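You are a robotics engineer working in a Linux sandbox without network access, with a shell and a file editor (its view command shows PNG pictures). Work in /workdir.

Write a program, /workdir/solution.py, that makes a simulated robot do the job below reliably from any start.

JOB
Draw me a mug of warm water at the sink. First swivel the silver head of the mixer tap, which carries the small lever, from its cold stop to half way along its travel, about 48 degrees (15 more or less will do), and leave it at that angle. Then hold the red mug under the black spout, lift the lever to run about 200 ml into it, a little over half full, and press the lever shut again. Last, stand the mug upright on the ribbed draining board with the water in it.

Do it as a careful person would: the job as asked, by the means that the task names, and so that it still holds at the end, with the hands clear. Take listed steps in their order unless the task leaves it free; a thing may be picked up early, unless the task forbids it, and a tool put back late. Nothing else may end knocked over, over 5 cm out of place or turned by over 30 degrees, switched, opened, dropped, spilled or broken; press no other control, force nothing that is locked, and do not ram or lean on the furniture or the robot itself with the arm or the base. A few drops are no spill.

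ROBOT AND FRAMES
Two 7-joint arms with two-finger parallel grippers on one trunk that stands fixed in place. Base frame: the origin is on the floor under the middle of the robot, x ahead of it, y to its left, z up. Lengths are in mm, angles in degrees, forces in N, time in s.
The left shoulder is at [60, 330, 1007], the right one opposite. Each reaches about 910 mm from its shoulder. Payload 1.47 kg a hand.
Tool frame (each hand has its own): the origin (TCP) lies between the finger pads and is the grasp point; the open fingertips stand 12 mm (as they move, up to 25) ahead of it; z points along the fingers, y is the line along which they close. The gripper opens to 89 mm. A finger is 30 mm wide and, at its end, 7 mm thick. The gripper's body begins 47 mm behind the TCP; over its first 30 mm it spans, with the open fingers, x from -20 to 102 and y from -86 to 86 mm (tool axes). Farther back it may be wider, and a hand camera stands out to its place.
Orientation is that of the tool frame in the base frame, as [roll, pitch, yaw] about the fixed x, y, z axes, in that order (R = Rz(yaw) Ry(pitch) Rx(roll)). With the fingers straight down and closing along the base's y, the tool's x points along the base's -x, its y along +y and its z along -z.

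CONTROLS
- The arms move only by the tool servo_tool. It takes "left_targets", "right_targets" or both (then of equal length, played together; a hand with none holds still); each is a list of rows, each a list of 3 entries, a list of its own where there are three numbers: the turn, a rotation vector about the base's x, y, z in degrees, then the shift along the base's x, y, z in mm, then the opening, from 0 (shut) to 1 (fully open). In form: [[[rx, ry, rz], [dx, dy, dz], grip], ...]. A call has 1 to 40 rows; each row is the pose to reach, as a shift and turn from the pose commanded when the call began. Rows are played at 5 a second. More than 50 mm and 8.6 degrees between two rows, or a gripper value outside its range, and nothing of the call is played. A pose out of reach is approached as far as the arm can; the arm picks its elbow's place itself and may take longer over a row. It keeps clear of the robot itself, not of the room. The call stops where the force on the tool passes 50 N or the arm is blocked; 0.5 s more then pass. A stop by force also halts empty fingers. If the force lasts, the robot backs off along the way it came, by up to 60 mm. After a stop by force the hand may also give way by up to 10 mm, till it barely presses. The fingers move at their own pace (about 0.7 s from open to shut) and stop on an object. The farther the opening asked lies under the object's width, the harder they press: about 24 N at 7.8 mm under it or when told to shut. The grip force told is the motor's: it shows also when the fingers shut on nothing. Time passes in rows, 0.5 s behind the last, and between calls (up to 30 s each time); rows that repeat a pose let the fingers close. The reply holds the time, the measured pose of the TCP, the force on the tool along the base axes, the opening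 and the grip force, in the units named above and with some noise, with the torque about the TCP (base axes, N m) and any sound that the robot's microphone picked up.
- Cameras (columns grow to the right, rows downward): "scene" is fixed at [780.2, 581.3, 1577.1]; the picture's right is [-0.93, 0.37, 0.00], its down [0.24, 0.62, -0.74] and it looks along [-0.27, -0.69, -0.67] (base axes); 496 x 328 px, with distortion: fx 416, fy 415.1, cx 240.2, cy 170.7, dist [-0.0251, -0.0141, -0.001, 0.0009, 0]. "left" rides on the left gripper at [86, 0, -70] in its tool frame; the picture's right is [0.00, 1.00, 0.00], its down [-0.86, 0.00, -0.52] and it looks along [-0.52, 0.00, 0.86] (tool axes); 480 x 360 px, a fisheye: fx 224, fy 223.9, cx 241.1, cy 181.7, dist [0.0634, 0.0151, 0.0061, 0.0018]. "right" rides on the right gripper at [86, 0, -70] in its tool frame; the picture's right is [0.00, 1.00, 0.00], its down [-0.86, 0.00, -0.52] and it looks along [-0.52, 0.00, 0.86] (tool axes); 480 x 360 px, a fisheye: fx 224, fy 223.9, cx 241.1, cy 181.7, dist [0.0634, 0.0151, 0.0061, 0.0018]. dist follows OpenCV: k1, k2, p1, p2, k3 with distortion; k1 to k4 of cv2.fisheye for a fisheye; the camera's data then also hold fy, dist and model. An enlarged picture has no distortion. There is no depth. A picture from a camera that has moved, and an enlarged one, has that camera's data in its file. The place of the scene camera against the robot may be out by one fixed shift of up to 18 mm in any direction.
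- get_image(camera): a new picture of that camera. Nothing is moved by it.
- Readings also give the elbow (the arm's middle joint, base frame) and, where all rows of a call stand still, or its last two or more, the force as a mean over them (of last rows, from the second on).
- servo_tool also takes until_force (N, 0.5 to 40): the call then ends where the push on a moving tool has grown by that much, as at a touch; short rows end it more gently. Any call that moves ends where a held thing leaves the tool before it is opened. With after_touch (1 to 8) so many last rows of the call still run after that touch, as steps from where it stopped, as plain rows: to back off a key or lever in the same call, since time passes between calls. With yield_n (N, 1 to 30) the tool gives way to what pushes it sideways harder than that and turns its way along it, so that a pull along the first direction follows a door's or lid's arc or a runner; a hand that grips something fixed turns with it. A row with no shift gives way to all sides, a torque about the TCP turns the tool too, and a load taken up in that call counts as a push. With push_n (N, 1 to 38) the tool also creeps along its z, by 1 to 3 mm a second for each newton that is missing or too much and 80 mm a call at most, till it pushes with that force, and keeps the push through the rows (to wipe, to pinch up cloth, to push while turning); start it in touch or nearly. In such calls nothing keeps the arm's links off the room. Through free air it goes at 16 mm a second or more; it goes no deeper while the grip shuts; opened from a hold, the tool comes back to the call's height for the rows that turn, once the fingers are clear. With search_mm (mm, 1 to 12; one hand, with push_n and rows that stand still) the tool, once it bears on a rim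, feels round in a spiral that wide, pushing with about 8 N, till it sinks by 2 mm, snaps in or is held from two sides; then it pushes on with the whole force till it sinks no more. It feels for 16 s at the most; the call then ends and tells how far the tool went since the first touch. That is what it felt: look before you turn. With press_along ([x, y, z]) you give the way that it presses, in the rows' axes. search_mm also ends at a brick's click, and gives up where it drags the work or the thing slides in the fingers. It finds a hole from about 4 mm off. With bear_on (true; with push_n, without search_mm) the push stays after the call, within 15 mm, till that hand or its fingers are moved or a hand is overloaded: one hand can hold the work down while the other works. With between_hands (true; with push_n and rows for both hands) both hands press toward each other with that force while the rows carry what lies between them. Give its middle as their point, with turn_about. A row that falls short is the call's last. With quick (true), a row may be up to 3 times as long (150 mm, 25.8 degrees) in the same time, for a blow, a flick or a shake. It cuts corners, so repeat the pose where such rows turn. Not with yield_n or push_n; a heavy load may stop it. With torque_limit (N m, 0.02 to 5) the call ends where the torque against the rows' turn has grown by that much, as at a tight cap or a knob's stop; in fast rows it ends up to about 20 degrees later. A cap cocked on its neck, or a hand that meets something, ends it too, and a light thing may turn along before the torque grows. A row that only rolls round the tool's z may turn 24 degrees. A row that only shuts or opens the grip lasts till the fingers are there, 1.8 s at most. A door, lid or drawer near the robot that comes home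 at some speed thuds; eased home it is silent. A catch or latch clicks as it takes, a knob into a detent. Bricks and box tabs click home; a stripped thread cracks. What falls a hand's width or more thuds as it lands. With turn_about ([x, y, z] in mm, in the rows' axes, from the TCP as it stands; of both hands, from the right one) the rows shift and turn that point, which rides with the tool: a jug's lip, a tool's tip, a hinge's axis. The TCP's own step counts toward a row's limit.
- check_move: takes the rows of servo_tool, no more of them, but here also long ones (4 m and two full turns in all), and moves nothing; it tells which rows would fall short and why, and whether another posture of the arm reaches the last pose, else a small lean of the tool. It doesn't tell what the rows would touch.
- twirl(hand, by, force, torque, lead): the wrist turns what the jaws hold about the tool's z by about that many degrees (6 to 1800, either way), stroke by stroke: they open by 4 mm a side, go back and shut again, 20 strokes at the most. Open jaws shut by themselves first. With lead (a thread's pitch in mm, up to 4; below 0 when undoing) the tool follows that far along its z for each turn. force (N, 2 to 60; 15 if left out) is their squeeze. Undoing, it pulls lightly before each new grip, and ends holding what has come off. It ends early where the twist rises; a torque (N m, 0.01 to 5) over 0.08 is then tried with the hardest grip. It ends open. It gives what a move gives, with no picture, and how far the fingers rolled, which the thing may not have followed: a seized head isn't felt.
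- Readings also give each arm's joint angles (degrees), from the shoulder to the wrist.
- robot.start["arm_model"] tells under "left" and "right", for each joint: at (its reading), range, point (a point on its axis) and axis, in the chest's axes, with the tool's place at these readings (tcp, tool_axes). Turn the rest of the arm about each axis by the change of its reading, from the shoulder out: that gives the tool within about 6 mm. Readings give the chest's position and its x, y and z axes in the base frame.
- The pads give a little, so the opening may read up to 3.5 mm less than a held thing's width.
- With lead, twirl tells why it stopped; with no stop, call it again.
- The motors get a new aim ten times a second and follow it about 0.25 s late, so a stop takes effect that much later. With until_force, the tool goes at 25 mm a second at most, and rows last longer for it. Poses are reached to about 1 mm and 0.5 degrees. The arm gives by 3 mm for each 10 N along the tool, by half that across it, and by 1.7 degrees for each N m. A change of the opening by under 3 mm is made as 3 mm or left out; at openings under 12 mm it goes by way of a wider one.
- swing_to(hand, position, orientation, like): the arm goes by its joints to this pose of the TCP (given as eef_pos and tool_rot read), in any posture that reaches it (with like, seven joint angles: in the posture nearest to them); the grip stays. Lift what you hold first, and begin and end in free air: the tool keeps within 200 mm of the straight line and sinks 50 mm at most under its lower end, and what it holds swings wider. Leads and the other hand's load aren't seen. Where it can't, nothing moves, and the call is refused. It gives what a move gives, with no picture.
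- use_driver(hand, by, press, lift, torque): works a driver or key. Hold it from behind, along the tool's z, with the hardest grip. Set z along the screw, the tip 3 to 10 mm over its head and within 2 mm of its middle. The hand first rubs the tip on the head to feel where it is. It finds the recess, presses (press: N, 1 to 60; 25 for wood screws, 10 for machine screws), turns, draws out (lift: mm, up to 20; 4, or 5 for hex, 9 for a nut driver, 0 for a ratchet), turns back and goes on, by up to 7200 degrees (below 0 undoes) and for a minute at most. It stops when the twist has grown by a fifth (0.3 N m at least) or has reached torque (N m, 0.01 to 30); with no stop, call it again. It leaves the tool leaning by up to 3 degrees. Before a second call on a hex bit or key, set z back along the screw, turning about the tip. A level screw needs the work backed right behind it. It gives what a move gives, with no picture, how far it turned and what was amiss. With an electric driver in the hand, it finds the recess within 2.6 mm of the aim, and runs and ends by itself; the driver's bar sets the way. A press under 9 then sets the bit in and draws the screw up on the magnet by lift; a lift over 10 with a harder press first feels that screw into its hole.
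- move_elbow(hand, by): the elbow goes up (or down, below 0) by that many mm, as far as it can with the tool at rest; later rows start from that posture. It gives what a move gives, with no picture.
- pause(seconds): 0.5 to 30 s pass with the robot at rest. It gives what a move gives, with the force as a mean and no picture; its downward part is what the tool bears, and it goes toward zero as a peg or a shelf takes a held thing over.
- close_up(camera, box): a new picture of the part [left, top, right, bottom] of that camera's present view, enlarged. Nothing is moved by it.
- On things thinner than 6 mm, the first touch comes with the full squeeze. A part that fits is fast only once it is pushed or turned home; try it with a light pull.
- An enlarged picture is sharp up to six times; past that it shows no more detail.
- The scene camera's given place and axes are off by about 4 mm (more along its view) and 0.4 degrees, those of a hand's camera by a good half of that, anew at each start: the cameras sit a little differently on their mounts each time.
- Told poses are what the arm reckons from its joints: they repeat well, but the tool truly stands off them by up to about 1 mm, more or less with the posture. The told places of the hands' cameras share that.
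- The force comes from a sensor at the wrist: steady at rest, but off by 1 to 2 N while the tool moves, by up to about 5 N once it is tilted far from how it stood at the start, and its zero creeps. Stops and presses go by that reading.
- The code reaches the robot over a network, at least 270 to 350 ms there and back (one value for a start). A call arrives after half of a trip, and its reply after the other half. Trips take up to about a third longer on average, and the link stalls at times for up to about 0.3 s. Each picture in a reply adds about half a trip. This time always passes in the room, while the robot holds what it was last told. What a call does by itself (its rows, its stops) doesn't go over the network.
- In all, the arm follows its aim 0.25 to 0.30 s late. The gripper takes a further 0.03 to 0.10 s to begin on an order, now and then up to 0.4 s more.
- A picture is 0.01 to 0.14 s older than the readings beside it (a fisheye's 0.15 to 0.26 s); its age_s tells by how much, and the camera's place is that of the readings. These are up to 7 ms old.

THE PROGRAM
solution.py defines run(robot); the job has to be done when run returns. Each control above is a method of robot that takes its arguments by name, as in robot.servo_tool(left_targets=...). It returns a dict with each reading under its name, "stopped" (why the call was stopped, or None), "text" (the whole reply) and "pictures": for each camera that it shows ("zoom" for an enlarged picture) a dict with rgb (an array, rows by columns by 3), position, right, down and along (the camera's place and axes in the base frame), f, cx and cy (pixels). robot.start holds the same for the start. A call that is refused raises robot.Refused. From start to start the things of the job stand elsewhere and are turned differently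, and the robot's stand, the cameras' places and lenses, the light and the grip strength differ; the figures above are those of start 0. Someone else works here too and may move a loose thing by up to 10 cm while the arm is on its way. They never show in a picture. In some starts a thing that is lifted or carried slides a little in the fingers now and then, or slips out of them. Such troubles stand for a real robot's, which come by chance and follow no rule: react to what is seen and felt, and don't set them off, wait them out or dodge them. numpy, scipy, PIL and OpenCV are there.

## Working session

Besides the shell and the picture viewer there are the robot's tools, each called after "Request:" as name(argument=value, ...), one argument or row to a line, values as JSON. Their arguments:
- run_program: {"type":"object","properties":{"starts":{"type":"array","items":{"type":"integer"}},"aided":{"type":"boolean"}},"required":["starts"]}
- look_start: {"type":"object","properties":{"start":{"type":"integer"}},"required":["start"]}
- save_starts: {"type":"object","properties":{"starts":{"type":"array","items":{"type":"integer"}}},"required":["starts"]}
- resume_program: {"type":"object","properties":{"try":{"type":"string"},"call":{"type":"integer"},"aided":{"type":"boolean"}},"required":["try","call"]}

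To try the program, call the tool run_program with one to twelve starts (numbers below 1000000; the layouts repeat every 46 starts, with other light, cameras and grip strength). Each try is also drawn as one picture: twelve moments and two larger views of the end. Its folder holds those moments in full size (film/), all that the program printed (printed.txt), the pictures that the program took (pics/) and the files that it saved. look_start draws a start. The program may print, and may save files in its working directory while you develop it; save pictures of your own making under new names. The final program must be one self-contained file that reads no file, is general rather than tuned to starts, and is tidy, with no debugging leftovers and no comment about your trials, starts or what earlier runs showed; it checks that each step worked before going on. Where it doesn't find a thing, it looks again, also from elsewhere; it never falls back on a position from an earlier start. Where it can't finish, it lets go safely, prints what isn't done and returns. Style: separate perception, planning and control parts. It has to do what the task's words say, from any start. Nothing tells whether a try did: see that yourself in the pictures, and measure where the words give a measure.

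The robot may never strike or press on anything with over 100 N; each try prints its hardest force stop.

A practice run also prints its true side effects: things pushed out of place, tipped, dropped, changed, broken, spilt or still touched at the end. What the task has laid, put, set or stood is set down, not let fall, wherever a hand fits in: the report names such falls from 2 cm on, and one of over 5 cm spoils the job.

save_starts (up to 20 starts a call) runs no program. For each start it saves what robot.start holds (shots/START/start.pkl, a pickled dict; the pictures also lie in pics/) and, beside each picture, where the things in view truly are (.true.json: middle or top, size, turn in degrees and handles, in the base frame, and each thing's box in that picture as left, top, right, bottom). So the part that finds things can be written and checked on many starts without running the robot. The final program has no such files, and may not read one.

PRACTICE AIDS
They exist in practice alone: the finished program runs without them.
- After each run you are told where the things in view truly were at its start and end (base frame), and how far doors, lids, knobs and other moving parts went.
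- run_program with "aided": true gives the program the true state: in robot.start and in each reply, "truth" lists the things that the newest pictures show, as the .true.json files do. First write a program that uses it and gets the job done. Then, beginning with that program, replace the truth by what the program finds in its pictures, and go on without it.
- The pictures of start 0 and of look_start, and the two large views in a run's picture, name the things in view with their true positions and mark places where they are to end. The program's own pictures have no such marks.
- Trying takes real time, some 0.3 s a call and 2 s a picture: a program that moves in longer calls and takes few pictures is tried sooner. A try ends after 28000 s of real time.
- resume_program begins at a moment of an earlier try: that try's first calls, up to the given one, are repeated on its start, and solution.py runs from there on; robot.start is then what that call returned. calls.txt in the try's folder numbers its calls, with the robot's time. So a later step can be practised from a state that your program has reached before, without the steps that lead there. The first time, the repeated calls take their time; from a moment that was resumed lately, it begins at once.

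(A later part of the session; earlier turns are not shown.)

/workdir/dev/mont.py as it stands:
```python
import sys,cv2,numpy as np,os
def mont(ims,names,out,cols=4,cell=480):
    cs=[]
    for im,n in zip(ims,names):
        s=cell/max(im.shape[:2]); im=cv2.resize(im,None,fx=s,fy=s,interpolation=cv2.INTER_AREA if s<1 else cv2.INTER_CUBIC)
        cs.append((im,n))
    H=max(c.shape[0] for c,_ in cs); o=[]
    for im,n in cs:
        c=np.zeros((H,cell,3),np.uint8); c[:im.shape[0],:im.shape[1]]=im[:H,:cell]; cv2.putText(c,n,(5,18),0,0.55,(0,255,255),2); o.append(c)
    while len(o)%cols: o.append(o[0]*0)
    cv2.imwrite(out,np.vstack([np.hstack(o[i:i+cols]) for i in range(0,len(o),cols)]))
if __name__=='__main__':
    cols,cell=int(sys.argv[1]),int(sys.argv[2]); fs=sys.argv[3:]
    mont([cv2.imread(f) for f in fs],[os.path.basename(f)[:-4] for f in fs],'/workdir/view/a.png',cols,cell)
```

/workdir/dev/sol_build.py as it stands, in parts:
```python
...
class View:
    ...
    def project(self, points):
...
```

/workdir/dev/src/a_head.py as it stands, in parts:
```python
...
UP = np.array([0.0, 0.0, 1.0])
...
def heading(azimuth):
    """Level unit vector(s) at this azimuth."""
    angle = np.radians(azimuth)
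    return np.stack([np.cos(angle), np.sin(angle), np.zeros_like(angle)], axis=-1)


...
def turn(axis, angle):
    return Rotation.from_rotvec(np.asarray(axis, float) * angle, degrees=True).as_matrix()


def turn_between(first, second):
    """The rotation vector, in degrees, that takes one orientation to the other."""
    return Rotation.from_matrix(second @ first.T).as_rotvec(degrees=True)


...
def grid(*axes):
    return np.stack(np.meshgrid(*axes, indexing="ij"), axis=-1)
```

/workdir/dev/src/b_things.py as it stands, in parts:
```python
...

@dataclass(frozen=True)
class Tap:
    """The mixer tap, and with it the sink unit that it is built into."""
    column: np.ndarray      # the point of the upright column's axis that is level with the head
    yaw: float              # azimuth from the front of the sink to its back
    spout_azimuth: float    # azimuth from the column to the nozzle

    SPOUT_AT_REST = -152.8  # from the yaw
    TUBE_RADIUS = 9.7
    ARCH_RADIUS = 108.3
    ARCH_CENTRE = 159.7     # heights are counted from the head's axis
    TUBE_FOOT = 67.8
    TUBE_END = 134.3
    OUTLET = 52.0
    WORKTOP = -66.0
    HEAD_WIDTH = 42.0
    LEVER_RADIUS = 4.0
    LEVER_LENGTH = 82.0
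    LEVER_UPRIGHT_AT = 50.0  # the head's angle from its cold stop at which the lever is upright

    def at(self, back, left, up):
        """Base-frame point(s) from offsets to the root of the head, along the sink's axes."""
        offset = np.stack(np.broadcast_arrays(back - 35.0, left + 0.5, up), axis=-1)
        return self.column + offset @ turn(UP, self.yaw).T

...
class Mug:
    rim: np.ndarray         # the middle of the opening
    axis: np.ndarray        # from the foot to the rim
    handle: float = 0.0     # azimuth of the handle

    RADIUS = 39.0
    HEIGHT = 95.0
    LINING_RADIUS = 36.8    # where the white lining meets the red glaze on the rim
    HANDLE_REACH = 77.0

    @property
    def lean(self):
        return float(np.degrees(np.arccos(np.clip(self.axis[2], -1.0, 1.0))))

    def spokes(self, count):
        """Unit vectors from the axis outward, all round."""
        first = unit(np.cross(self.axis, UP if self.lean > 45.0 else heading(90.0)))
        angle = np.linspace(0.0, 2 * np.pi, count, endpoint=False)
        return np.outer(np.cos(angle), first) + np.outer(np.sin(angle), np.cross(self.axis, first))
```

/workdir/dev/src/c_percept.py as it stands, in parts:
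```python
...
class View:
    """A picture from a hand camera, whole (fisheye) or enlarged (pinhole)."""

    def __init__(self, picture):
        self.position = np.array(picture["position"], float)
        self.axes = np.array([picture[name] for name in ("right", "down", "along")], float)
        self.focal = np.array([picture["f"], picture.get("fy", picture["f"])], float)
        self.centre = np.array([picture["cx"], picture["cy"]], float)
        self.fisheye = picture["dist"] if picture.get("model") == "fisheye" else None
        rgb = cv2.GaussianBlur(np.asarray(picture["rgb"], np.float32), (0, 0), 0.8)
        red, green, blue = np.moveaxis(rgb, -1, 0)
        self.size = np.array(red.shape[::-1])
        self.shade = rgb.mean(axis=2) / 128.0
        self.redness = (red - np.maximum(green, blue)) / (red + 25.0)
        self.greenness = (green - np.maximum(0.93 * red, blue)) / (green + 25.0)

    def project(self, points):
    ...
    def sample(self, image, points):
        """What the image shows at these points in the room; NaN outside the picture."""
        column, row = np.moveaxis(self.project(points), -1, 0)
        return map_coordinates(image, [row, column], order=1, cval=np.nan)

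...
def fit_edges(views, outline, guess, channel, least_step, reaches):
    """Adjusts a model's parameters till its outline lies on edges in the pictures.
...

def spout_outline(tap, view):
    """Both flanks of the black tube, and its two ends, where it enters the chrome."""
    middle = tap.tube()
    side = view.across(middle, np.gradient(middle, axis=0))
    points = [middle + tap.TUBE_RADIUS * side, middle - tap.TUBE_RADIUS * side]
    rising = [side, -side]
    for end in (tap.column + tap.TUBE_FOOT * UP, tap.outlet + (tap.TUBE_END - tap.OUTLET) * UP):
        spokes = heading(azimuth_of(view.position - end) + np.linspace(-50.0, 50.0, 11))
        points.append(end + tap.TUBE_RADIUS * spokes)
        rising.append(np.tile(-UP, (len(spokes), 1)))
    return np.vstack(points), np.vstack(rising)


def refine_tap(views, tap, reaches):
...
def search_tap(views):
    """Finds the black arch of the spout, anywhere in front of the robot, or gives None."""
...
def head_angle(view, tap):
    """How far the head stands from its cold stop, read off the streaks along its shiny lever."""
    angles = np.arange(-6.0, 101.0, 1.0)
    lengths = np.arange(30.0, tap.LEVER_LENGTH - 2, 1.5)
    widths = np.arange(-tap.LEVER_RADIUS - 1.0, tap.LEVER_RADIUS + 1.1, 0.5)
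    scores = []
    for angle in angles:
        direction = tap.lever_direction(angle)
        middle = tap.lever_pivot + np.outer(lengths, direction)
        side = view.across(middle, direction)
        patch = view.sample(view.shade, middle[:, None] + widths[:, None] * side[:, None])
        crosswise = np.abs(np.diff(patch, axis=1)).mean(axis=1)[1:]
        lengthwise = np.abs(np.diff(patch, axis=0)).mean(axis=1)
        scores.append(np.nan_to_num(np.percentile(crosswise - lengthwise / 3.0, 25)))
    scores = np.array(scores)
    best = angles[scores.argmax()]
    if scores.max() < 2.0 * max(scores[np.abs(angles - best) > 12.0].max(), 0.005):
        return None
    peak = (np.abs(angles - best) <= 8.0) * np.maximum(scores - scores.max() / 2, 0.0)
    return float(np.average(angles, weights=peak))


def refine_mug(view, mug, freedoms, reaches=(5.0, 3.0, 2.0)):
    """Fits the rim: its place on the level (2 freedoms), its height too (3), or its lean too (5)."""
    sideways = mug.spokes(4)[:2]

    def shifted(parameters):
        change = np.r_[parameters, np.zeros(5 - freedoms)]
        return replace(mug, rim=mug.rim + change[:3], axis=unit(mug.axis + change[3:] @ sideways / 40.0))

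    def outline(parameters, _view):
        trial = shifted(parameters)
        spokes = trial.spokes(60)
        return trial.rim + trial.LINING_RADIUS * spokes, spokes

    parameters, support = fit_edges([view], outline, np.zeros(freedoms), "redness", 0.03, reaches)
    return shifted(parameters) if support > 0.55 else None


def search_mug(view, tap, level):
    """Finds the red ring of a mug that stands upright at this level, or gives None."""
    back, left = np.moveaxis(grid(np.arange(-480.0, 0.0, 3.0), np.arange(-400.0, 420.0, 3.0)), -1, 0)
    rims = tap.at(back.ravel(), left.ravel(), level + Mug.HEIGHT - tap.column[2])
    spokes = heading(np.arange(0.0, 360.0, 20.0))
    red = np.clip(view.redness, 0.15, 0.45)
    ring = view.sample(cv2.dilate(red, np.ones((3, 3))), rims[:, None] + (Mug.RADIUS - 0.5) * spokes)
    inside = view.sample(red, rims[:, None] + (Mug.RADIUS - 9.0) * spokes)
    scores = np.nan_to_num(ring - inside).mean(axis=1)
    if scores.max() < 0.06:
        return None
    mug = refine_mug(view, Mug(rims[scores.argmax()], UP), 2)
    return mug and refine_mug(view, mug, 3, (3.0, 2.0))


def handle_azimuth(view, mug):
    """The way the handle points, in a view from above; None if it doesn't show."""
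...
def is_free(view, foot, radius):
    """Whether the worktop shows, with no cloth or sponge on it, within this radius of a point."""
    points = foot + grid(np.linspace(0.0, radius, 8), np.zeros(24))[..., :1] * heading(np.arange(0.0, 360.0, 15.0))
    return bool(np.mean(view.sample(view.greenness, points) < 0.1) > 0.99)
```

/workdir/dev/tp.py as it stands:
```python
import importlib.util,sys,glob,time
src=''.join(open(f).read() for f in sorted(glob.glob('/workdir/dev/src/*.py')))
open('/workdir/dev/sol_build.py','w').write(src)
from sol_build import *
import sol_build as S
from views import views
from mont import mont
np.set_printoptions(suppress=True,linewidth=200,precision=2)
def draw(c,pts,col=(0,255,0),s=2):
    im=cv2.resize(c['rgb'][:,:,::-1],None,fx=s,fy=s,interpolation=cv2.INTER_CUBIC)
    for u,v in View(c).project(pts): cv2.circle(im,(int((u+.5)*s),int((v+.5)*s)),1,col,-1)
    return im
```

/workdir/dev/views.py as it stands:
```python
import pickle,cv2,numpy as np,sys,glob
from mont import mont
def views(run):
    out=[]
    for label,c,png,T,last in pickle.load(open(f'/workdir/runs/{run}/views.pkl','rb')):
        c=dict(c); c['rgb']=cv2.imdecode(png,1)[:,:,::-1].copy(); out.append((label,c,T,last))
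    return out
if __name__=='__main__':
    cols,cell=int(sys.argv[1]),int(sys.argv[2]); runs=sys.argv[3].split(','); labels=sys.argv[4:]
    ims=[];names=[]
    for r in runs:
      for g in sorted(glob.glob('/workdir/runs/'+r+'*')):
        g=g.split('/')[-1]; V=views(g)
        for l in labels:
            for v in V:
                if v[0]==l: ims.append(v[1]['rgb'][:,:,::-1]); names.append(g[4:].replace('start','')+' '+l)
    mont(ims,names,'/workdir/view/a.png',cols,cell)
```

View /workdir/view/a.png

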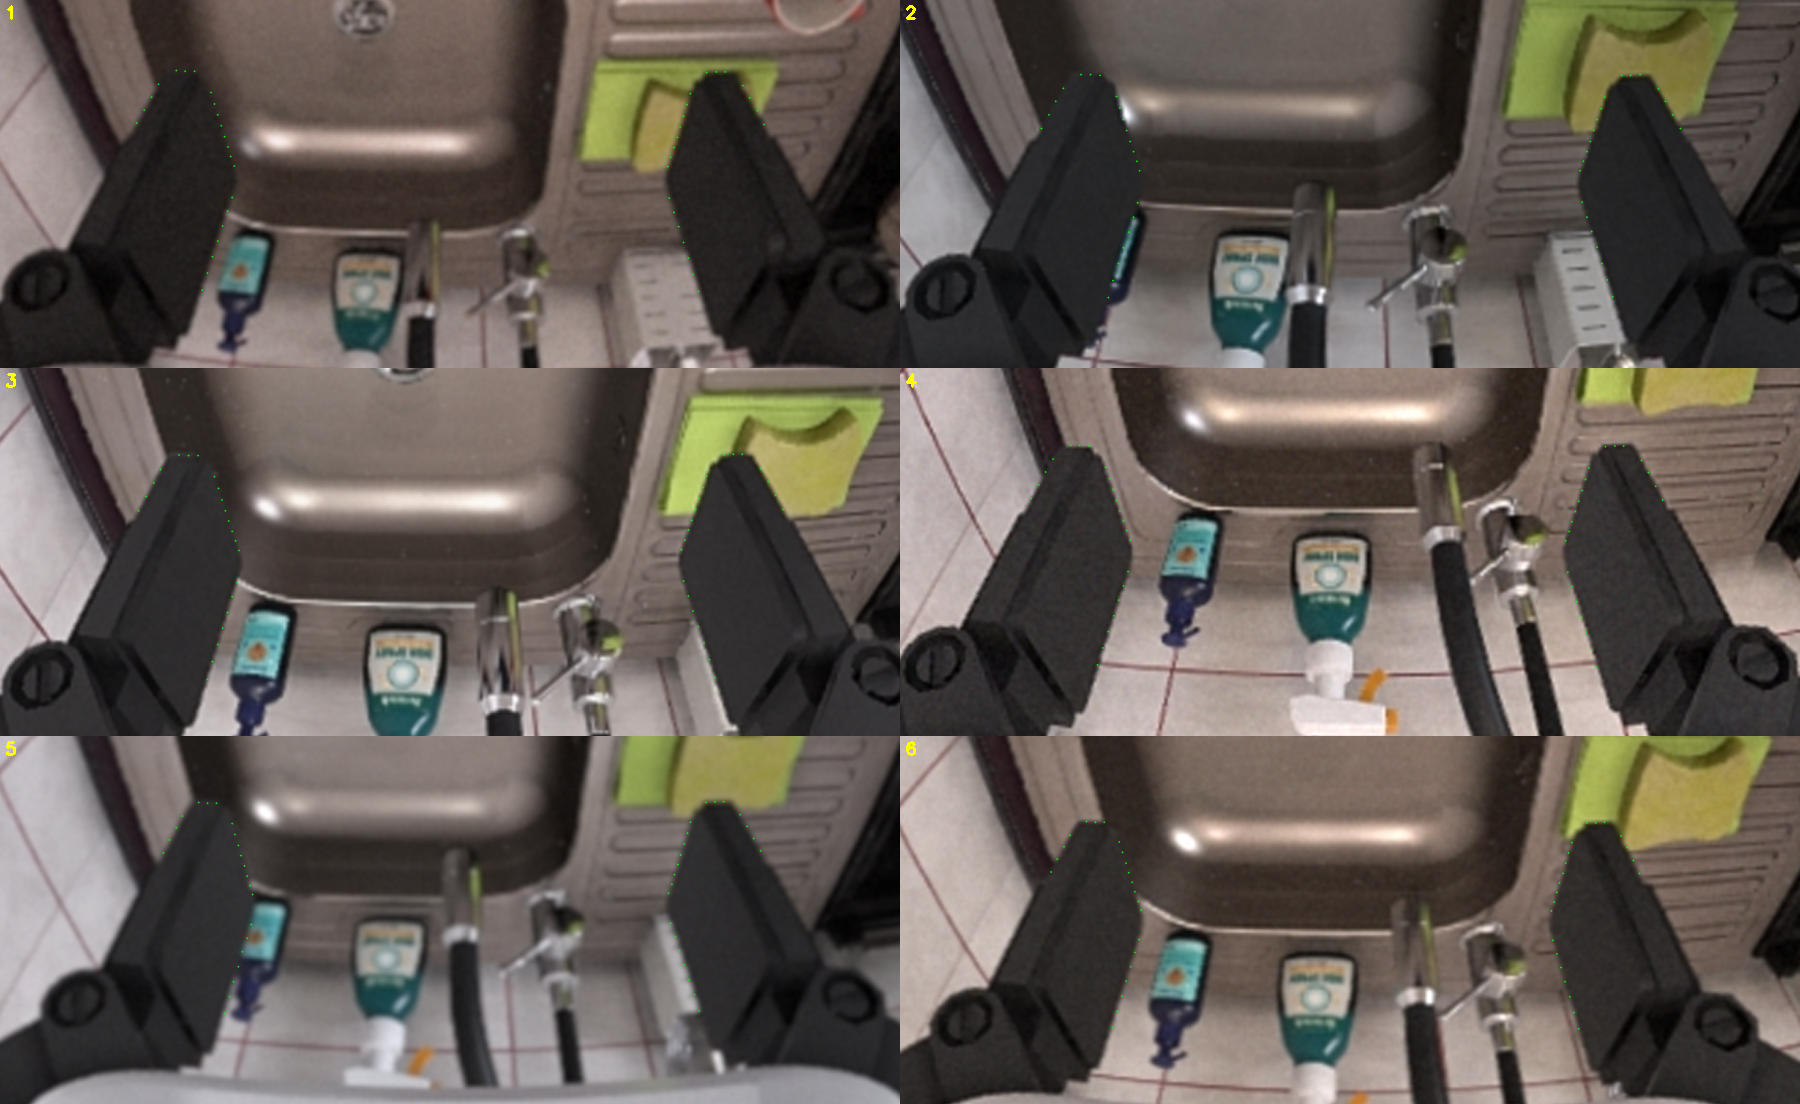

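```bash
cd /workdir/dev; python - <<'EOF'
s=open('src/a_head.py').read()
s+='''

@dataclass(frozen=True)
class Pose:
    position: np.ndarray
    axes: np.ndarray

    def shifted(self, shift):
        return Pose(self.position + shift, self.axes)

    def backed(self, distance):
        """This pose, drawn back along the fingers."""
        return self.shifted(-distance * self.axes[:, 2])

    def turned(self, axis, angle, about):
        rotation = turn(axis, angle)
        return Pose(about + rotation @ (self.position - about), rotation @ self.axes)

    def toward(self, other, share):
        rotation = turn(turn_between(self.axes, other.axes), share)
        return Pose(self.position + share * (other.position - self.position), rotation @ self.axes)
'''
open('src/a_head.py','w').write(s)
s=open('src/b_things.py').read()
s=s.replace("LINING_RADIUS = 36.8","LINING_RADIUS = 37.5")
open('src/b_things.py','w').write(s)
s=open('src/c_percept.py').read()
s=s.replace('''    def __init__(self, picture):
        self.position = np.array(picture["position"], float)
''','''    def __init__(self, picture, tool, mount_error):
        self.tool = tool
        self.told_position = np.array(picture["position"], float)
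        self.correct(mount_error)
''').replace('''        self.greenness = (green - np.maximum(0.93 * red, blue)) / (green + 25.0)
''','''        self.greenness = (green - blue) / (green + 25.0)

    def correct(self, mount_error):
        self.position = self.told_position + self.tool.axes @ mount_error
''').replace('''def spout_outline(tap, view):''','''def measure_mount_error(view):
    """How far the camera sits off its told place (tool axes), from where its open fingers show.

    Gives None where the background is too dark to tell.
    """
    edges = [((10.2, 44.4, 10.9), (-10.0, 44.4, 10.9), (0.0, -0.7, 0.7), 8),
             ((-14.0, 44.4, 5.9), (-14.0, 44.4, -16.0), (-0.5, -0.85, 0.0), 7),
             ((15.2, 52.1, 6.9), (15.2, 52.1, -3.1), (0.4, 0.9, 0.0), 4),
             ((15.2, 46.4, 10.9), (15.2, 50.1, 10.9), (0.7, 0.0, 0.7), 3)]
    points = np.vstack([np.linspace(start, end, count) for start, end, _, count in edges])
    outward = np.vstack([np.tile(direction, (count, 1)) for _, _, direction, count in edges])
    points, outward = (np.vstack([finger, finger * (1, -1, 1)]) for finger in (points, outward))
    tool = view.tool

    def outline(error, _view):
        origin = tool.position + view.position - view.told_position
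        return origin + (points - error) @ tool.axes.T, outward @ tool.axes.T

    error, support = fit_edges([view], outline, np.zeros(3), "shade", 0.04, (7.0, 4.0, 2.0, 1.5))
    return error if support > 0.87 and np.linalg.norm(error) < 10.0 else None


def spout_outline(tap, view):''')
s=s.replace('''def refine_mug(view, mug, freedoms, reaches=(5.0, 3.0, 2.0)):
    """Fits the rim: its place on the level (2 freedoms), its height too (3), or its lean too (5)."""
    sideways = mug.spokes(4)[:2]
''','''def refine_mug(view, mug, may_lean=False):
    """Fits the rim of a mug that is roughly known; gives None if it isn't there."""
    sideways = mug.spokes(4)[:2]
    freedoms = 5 if may_lean else 3
''').replace('''"redness", 0.03, reaches)''','''"redness", 0.03, (8.0, 4.0, 2.5, 2.0))''').replace('''    mug = refine_mug(view, Mug(rims[scores.argmax()], UP), 2)
    return mug and refine_mug(view, mug, 3, (3.0, 2.0))
''','''    return refine_mug(view, Mug(rims[scores.argmax()], UP))
''').replace('''    points = foot + grid(np.linspace(0.0, radius, 8), np.zeros(24))[..., :1] * heading(np.arange(0.0, 360.0, 15.0))
    return bool(np.mean(view.sample(view.greenness, points) < 0.1) > 0.99)''','''    points = foot + np.linspace(0.0, radius, 8)[:, None, None] * heading(np.arange(0.0, 360.0, 15.0))
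    return bool(np.mean(view.sample(view.greenness, points) < 0.33) > 0.99)''').replace("scores.max() < 2.0 * max(scores","scores.max() < 1.4 * max(scores")
open('src/c_percept.py','w').write(s)
s=open('tp.py').read()
s=s.replace("View(c).project","raw(c).project")+'''
def raw(c): return View(c,Pose(np.zeros(3),np.eye(3)),np.zeros(3))
def side_of(c,last): return min(('left','right'),key=lambda h:np.linalg.norm(np.array(last[h+'_eef_pos'])-c['position']))
def mk(c,last,E=None):
    h=side_of(c,last)
    return View(c,Pose(np.array(last[h+'_eef_pos']),Rotation.from_euler('xyz',last[h+'_tool_rot'],degrees=True).as_matrix()),E[h] if E else np.zeros(3))
def true_mug(T):
    m=T['mug']; M=np.array(m['centre'])-19*heading(float(m['yaw'])); M[2]=m['foot_top_z'][1]; return M,m['yaw']
'''
open('tp.py','w').write(s)
EOF
python - <<'EOF'
from tp import *
VV=views('009_start0'); E={}
for l,c,T,last in VV:
    h=side_of(c,last)
    if c.get('model') and last[h+'_finger_gap']>88:
        e=measure_mount_error(mk(c,last)); print(h,l,e)
        if e is not None: E.setdefault(h,[]).append(e)
E={h:np.median(v,axis=0) for h,v in E.items()}; print(E)
V={l:mk(c,last,E) for l,c,T,last in VV}; TT={l:T for l,c,T,_ in VV}
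tap=search_tap([V['s1'],V['s2']]); print(tap)
tap=refine_tap([V[k] for k in('s1','s2','high','high_tap','pre_tap')],tap,(5,3,2)); print(tap,tap.outlet)
for k in ('high_tap','view_tap','pre_tap','view2_tap','pre2_tap','lprez','high','high3'): print(k,head_angle(V[k],tap))
for k in ('s2','board','top130','top45','top45z','top_in','top_left','via','sidepre','sideprez','side70','side70z','side_in','end','endz','high','s1'):
    M,yaw=true_mug(TT[k]); mug=search_mug(V[k],tap,tap.worktop); print(k,mug and (mug.rim-M,handle_azimuth(V[k],mug)),yaw)
for k in ('top_in','top_held','top_held2','side_in','held','held2','stage','under','full','full2','full3'):
    M,yaw=true_mug(TT[k])
    for fr in (False,True):
        mug=refine_mug(V[k],Mug(M+[3,-3,0],UP),fr); print(k,fr,mug and (mug.rim-M,round(mug.lean,1)),end=' | ')
    print()
print([is_free(V['board'],tap.at(b,150,-66),55) for b in range(-380,-240,10)])
EOF
```

```text
left s1 None
left s2 None
left board None
left top130 [-2.53  1.17 -1.2 ]
left top45 None
left top_in None
left top_left None
right via [-1.9  -0.32  1.07]
right sidepre [-2.55  0.51  0.51]
right side70 [-2.56  0.65  0.53]
right side_in None
left high3 [-2.18  1.5  -0.92]
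right end [-2.74  0.58  0.78]
{'left': array([-2.36,  1.34, -1.06]), 'right': array([-2.56,  0.55,  0.65])}
Tap(column=array([893.53, -62.  , 927.06]), yaw=0.0, spout_azimuth=np.float64(-152.83750937212474))
Tap(column=array([893.42, -62.26, 926.61]), yaw=0.0, spout_azimuth=np.float64(-152.81421481369534)) [ 700.74 -161.22  978.61]
high_tap 1.1231382358092818
view_tap 1.2998635787297979
pre_tap 0.831801435845664
view2_tap 50.153808812898255
pre2_tap 50.390187684148486
lprez None
high 5.178277959075292
high3 54.66154888885023
s2 None 57.0
board None 57.0
top130 (array([2.71, 2.33, 5.  ]), 53.836108965410375) 57.0
top45 (array([2.42, 1.9 , 2.82]), 53.83695318867187) 57.0
top45z (array([2.32, 1.53, 2.91]), 54.03576847444566) 57.0
top_in (array([1.62, 1.38, 1.41]), 56.69070372391168) 57.0
top_left (array([2.47, 1.66, 1.96]), 38.880200149957695) 42.0
via None 42.0
sidepre (array([0.24, 0.06, 3.56]), 42.044410903211556) 42.0
sideprez (array([ 0.25, -0.42,  4.07]), 42.0557250828245) 42.0
side70 (array([-0.42,  0.28,  2.16]), None) 42.0
side70z (array([-0.17, -0.17,  2.29]), None) 42.0
side_in (array([0.48, 0.66, 1.6 ]), 42.51942539942327) 42.0
end (array([-0.6 , -0.78,  3.77]), 42.19023523564699) 42.0
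endz (array([-0.47, -1.32,  3.79]), 42.236073471030096) 42.0
high None 57.0
s1 None 57.0
top_in False (array([1.64, 1.4 , 1.43]), 0.0) | top_in True (array([1.86, 1.44, 3.75]), 4.0) | 
top_held False (array([1.92, 2.13, 1.39]), 0.0) | top_held True None | 
top_held2 False (array([2.14, 1.87, 1.31]), 0.0) | top_held2 True None | 
side_in False (array([0.49, 0.66, 1.58]), 0.0) | side_in True (array([0.34, 0.87, 1.76]), 0.9) | 
held False (array([0.03, 0.71, 1.25]), 0.0) | held True (array([-0.24,  1.03,  1.29]), 1.5) | 
held2 False (array([ 0.48, -0.17,  1.13]), 0.0) | held2 True (array([0.26, 0.05, 1.04]), 1.1) | 
stage False (array([0.54, 0.32, 1.26]), 0.0) | stage True (array([0.23, 0.68, 0.93]), 2.4) | 
under False (array([-0.13,  0.8 ,  1.01]), 0.0) | under True (array([-0.26,  1.11,  1.19]), 1.4) | 
full False (array([0.05, 0.67, 1.01]), 0.0) | full True (array([-0.1 ,  1.03,  1.1 ]), 1.5) | 
full2 False (array([0.69, 0.29, 2.03]), 0.0) | full2 True (array([0.45, 0.74, 1.97]), 2.0) | 
full3 False (array([-0.38,  0.61,  2.05]), 0.0) | full3 True (array([-0.56,  0.81,  2.07]), 0.9) | 
[True, True, True, True, True, True, True, True, True, False, False, False, False, False]
```

```bash
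cd /workdir/dev; sed -i 's/LINING_RADIUS = 37.5/LINING_RADIUS = 38.1/' src/b_things.py; python - <<'EOF'
from tp import *
VV=views('009_start0'); E={'left': np.array([-2.36,  1.34, -1.06]), 'right': np.array([-2.56,  0.55,  0.65])}
V={l:mk(c,last,E) for l,c,T,last in VV}; TT={l:T for l,c,T,_ in VV}; C={l:c for l,c,T,_ in VV}
tap=Tap(np.array([893.,-62,926]),0,-152.8)
ims=[]
for k in ('board','via','top130','sidepre'):
    view=V[k]; M,_=true_mug(TT[k])
    back, left = np.moveaxis(grid(np.arange(-480.0, 0.0, 3.0), np.arange(-400.0, 420.0, 3.0)), -1, 0)
    rims = tap.at(back.ravel(), left.ravel(), 29)
    spokes = heading(np.arange(0.0, 360.0, 20.0))
    red = np.clip(view.redness, 0.15, 0.45)
    ring = view.sample(cv2.dilate(red, np.ones((3, 3))), rims[:, None] + (Mug.RADIUS + 0.5) * spokes)
    inside = view.sample(red, rims[:, None] + (Mug.RADIUS - 9.0) * spokes)
    scores = np.nan_to_num(ring - inside).mean(axis=1); b=scores.argmax()
    print(k,scores.max(),rims[b]-M,scores[np.linalg.norm(rims-M,axis=1)>30].max())
    for r in range(33,44): print(r,view.sample(view.redness,M+r*heading(np.arange(0,360.,30))))
    u,v=view.project(M).astype(int)
    ims+=[cv2.resize(C[k]['rgb'][v-60:v+60,u-60:u+60,::-1],None,fx=4,fy=4,interpolation=0),cv2.resize(cv2.cvtColor(np.clip(view.redness[v-60:v+60,u-60:u+60]*400,0,255).astype(np.uint8),8),None,fx=4,fy=4,interpolation=0)]
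mont(ims,'12345678','/workdir/view/a.png',4,400)
EOF
```

```text
board 0.12538269 [2.35 2.43 0.  ] 0.07384214
33 [0.1  0.11 0.14 0.15 0.15 0.16 0.16 0.16 0.15 0.14 0.13 0.11]
34 [0.1  0.11 0.14 0.15 0.15 0.15 0.17 0.15 0.16 0.14 0.13 0.12]
35 [0.11 0.12 0.15 0.15 0.15 0.16 0.17 0.15 0.16 0.15 0.14 0.13]
36 [0.12 0.13 0.15 0.16 0.16 0.17 0.19 0.16 0.17 0.17 0.16 0.15]
37 [0.14 0.15 0.17 0.17 0.16 0.18 0.21 0.17 0.17 0.19 0.18 0.18]
38 [0.17 0.17 0.2  0.18 0.16 0.2  0.25 0.19 0.17 0.2  0.2  0.22]
39 [0.2  0.22 0.25 0.2  0.16 0.22 0.28 0.22 0.16 0.21 0.21 0.28]
40 [0.29 0.29 0.32 0.21 0.14 0.23 0.31 0.23 0.13 0.2  0.18 0.36]
41 [0.38 0.38 0.39 0.2  0.11 0.2  0.27 0.22 0.09 0.18 0.12 0.42]
42 [0.48 0.45 0.41 0.19 0.08 0.16 0.22 0.2  0.06 0.15 0.06 0.46]
43 [0.51 0.5  0.4  0.16 0.05 0.12 0.17 0.17 0.04 0.14 0.03 0.43]
via 0.076791205 [ 2.12 -0.79  0.  ] 0.037939303
33 [0.09 0.11 0.1  0.11 0.11 0.11 0.16 0.14 0.14 0.12 0.09 0.09]
34 [0.09 0.11 0.11 0.11 0.12 0.13 0.17 0.16 0.16 0.13 0.1  0.09]
35 [0.09 0.1  0.11 0.12 0.13 0.15 0.19 0.19 0.19 0.14 0.11 0.09]
36 [0.09 0.1  0.12 0.12 0.14 0.17 0.2  0.22 0.23 0.17 0.13 0.1 ]
37 [0.1  0.11 0.13 0.14 0.16 0.19 0.2  0.26 0.28 0.2  0.15 0.11]
38 [0.12 0.13 0.14 0.15 0.18 0.19 0.18 0.28 0.31 0.22 0.17 0.13]
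39 [0.13 0.15 0.15 0.17 0.19 0.19 0.16 0.29 0.33 0.22 0.18 0.16]
40 [0.15 0.18 0.16 0.17 0.19 0.16 0.13 0.26 0.31 0.2  0.18 0.18]
41 [0.15 0.2  0.16 0.17 0.18 0.14 0.11 0.21 0.27 0.17 0.16 0.19]
42 [0.14 0.23 0.16 0.16 0.16 0.11 0.1  0.17 0.23 0.14 0.15 0.2 ]
43 [0.13 0.23 0.15 0.14 0.14 0.09 0.09 0.13 0.19 0.13 0.14 0.18]
top130 0.15343578 [2.35 2.43 0.  ] 0.07185225
33 [0.1  0.1  0.11 0.15 0.14 0.14 0.14 0.15 0.12 0.11 0.1  0.11]
34 [0.1  0.11 0.11 0.15 0.14 0.14 0.14 0.14 0.12 0.12 0.1  0.11]
35 [0.11 0.11 0.12 0.15 0.14 0.14 0.14 0.13 0.13 0.13 0.11 0.11]
36 [0.12 0.11 0.13 0.14 0.15 0.15 0.15 0.15 0.16 0.16 0.12 0.11]
37 [0.12 0.11 0.13 0.14 0.16 0.17 0.18 0.18 0.2  0.2  0.17 0.13]
38 [0.14 0.14 0.15 0.18 0.2  0.23 0.23 0.22 0.21 0.22 0.23 0.18]
39 [0.22 0.2  0.22 0.24 0.23 0.29 0.28 0.23 0.2  0.2  0.24 0.27]
40 [0.35 0.33 0.34 0.26 0.21 0.33 0.28 0.19 0.17 0.16 0.19 0.28]
41 [0.45 0.46 0.46 0.19 0.14 0.29 0.2  0.13 0.14 0.13 0.14 0.2 ]
42 [0.44 0.51 0.51 0.11 0.09 0.2  0.13 0.09 0.13 0.12 0.13 0.16]
43 [0.4  0.48 0.5  0.07 0.06 0.13 0.09 0.07 0.12 0.12 0.13 0.15]
sidepre 0.15405862 [2.12 2.21 0.  ] 0.048951026
33 [0.09 0.1  0.1  0.12 0.11 0.1  0.11 0.11 0.11 0.1  0.07 0.08]
34 [0.09 0.1  0.1  0.12 0.11 0.1  0.13 0.13 0.13 0.1  0.07 0.08]
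35 [0.08 0.09 0.1  0.12 0.11 0.11 0.16 0.18 0.19 0.14 0.08 0.08]
36 [0.08 0.09 0.1  0.12 0.12 0.15 0.23 0.29 0.29 0.21 0.1  0.08]
37 [0.08 0.09 0.1  0.12 0.14 0.21 0.34 0.42 0.42 0.32 0.15 0.09]
38 [0.08 0.09 0.1  0.13 0.18 0.28 0.44 0.51 0.5  0.4  0.24 0.12]
39 [0.09 0.1  0.11 0.15 0.23 0.33 0.46 0.52 0.49 0.37 0.3  0.16]
40 [0.11 0.12 0.13 0.17 0.25 0.29 0.39 0.51 0.47 0.27 0.27 0.21]
41 [0.13 0.14 0.14 0.17 0.23 0.22 0.29 0.49 0.46 0.18 0.2  0.22]
42 [0.14 0.16 0.16 0.16 0.18 0.16 0.21 0.48 0.46 0.13 0.15 0.19]
43 [0.11 0.17 0.15 0.13 0.14 0.13 0.15 0.48 0.46 0.12 0.12 0.14]
```

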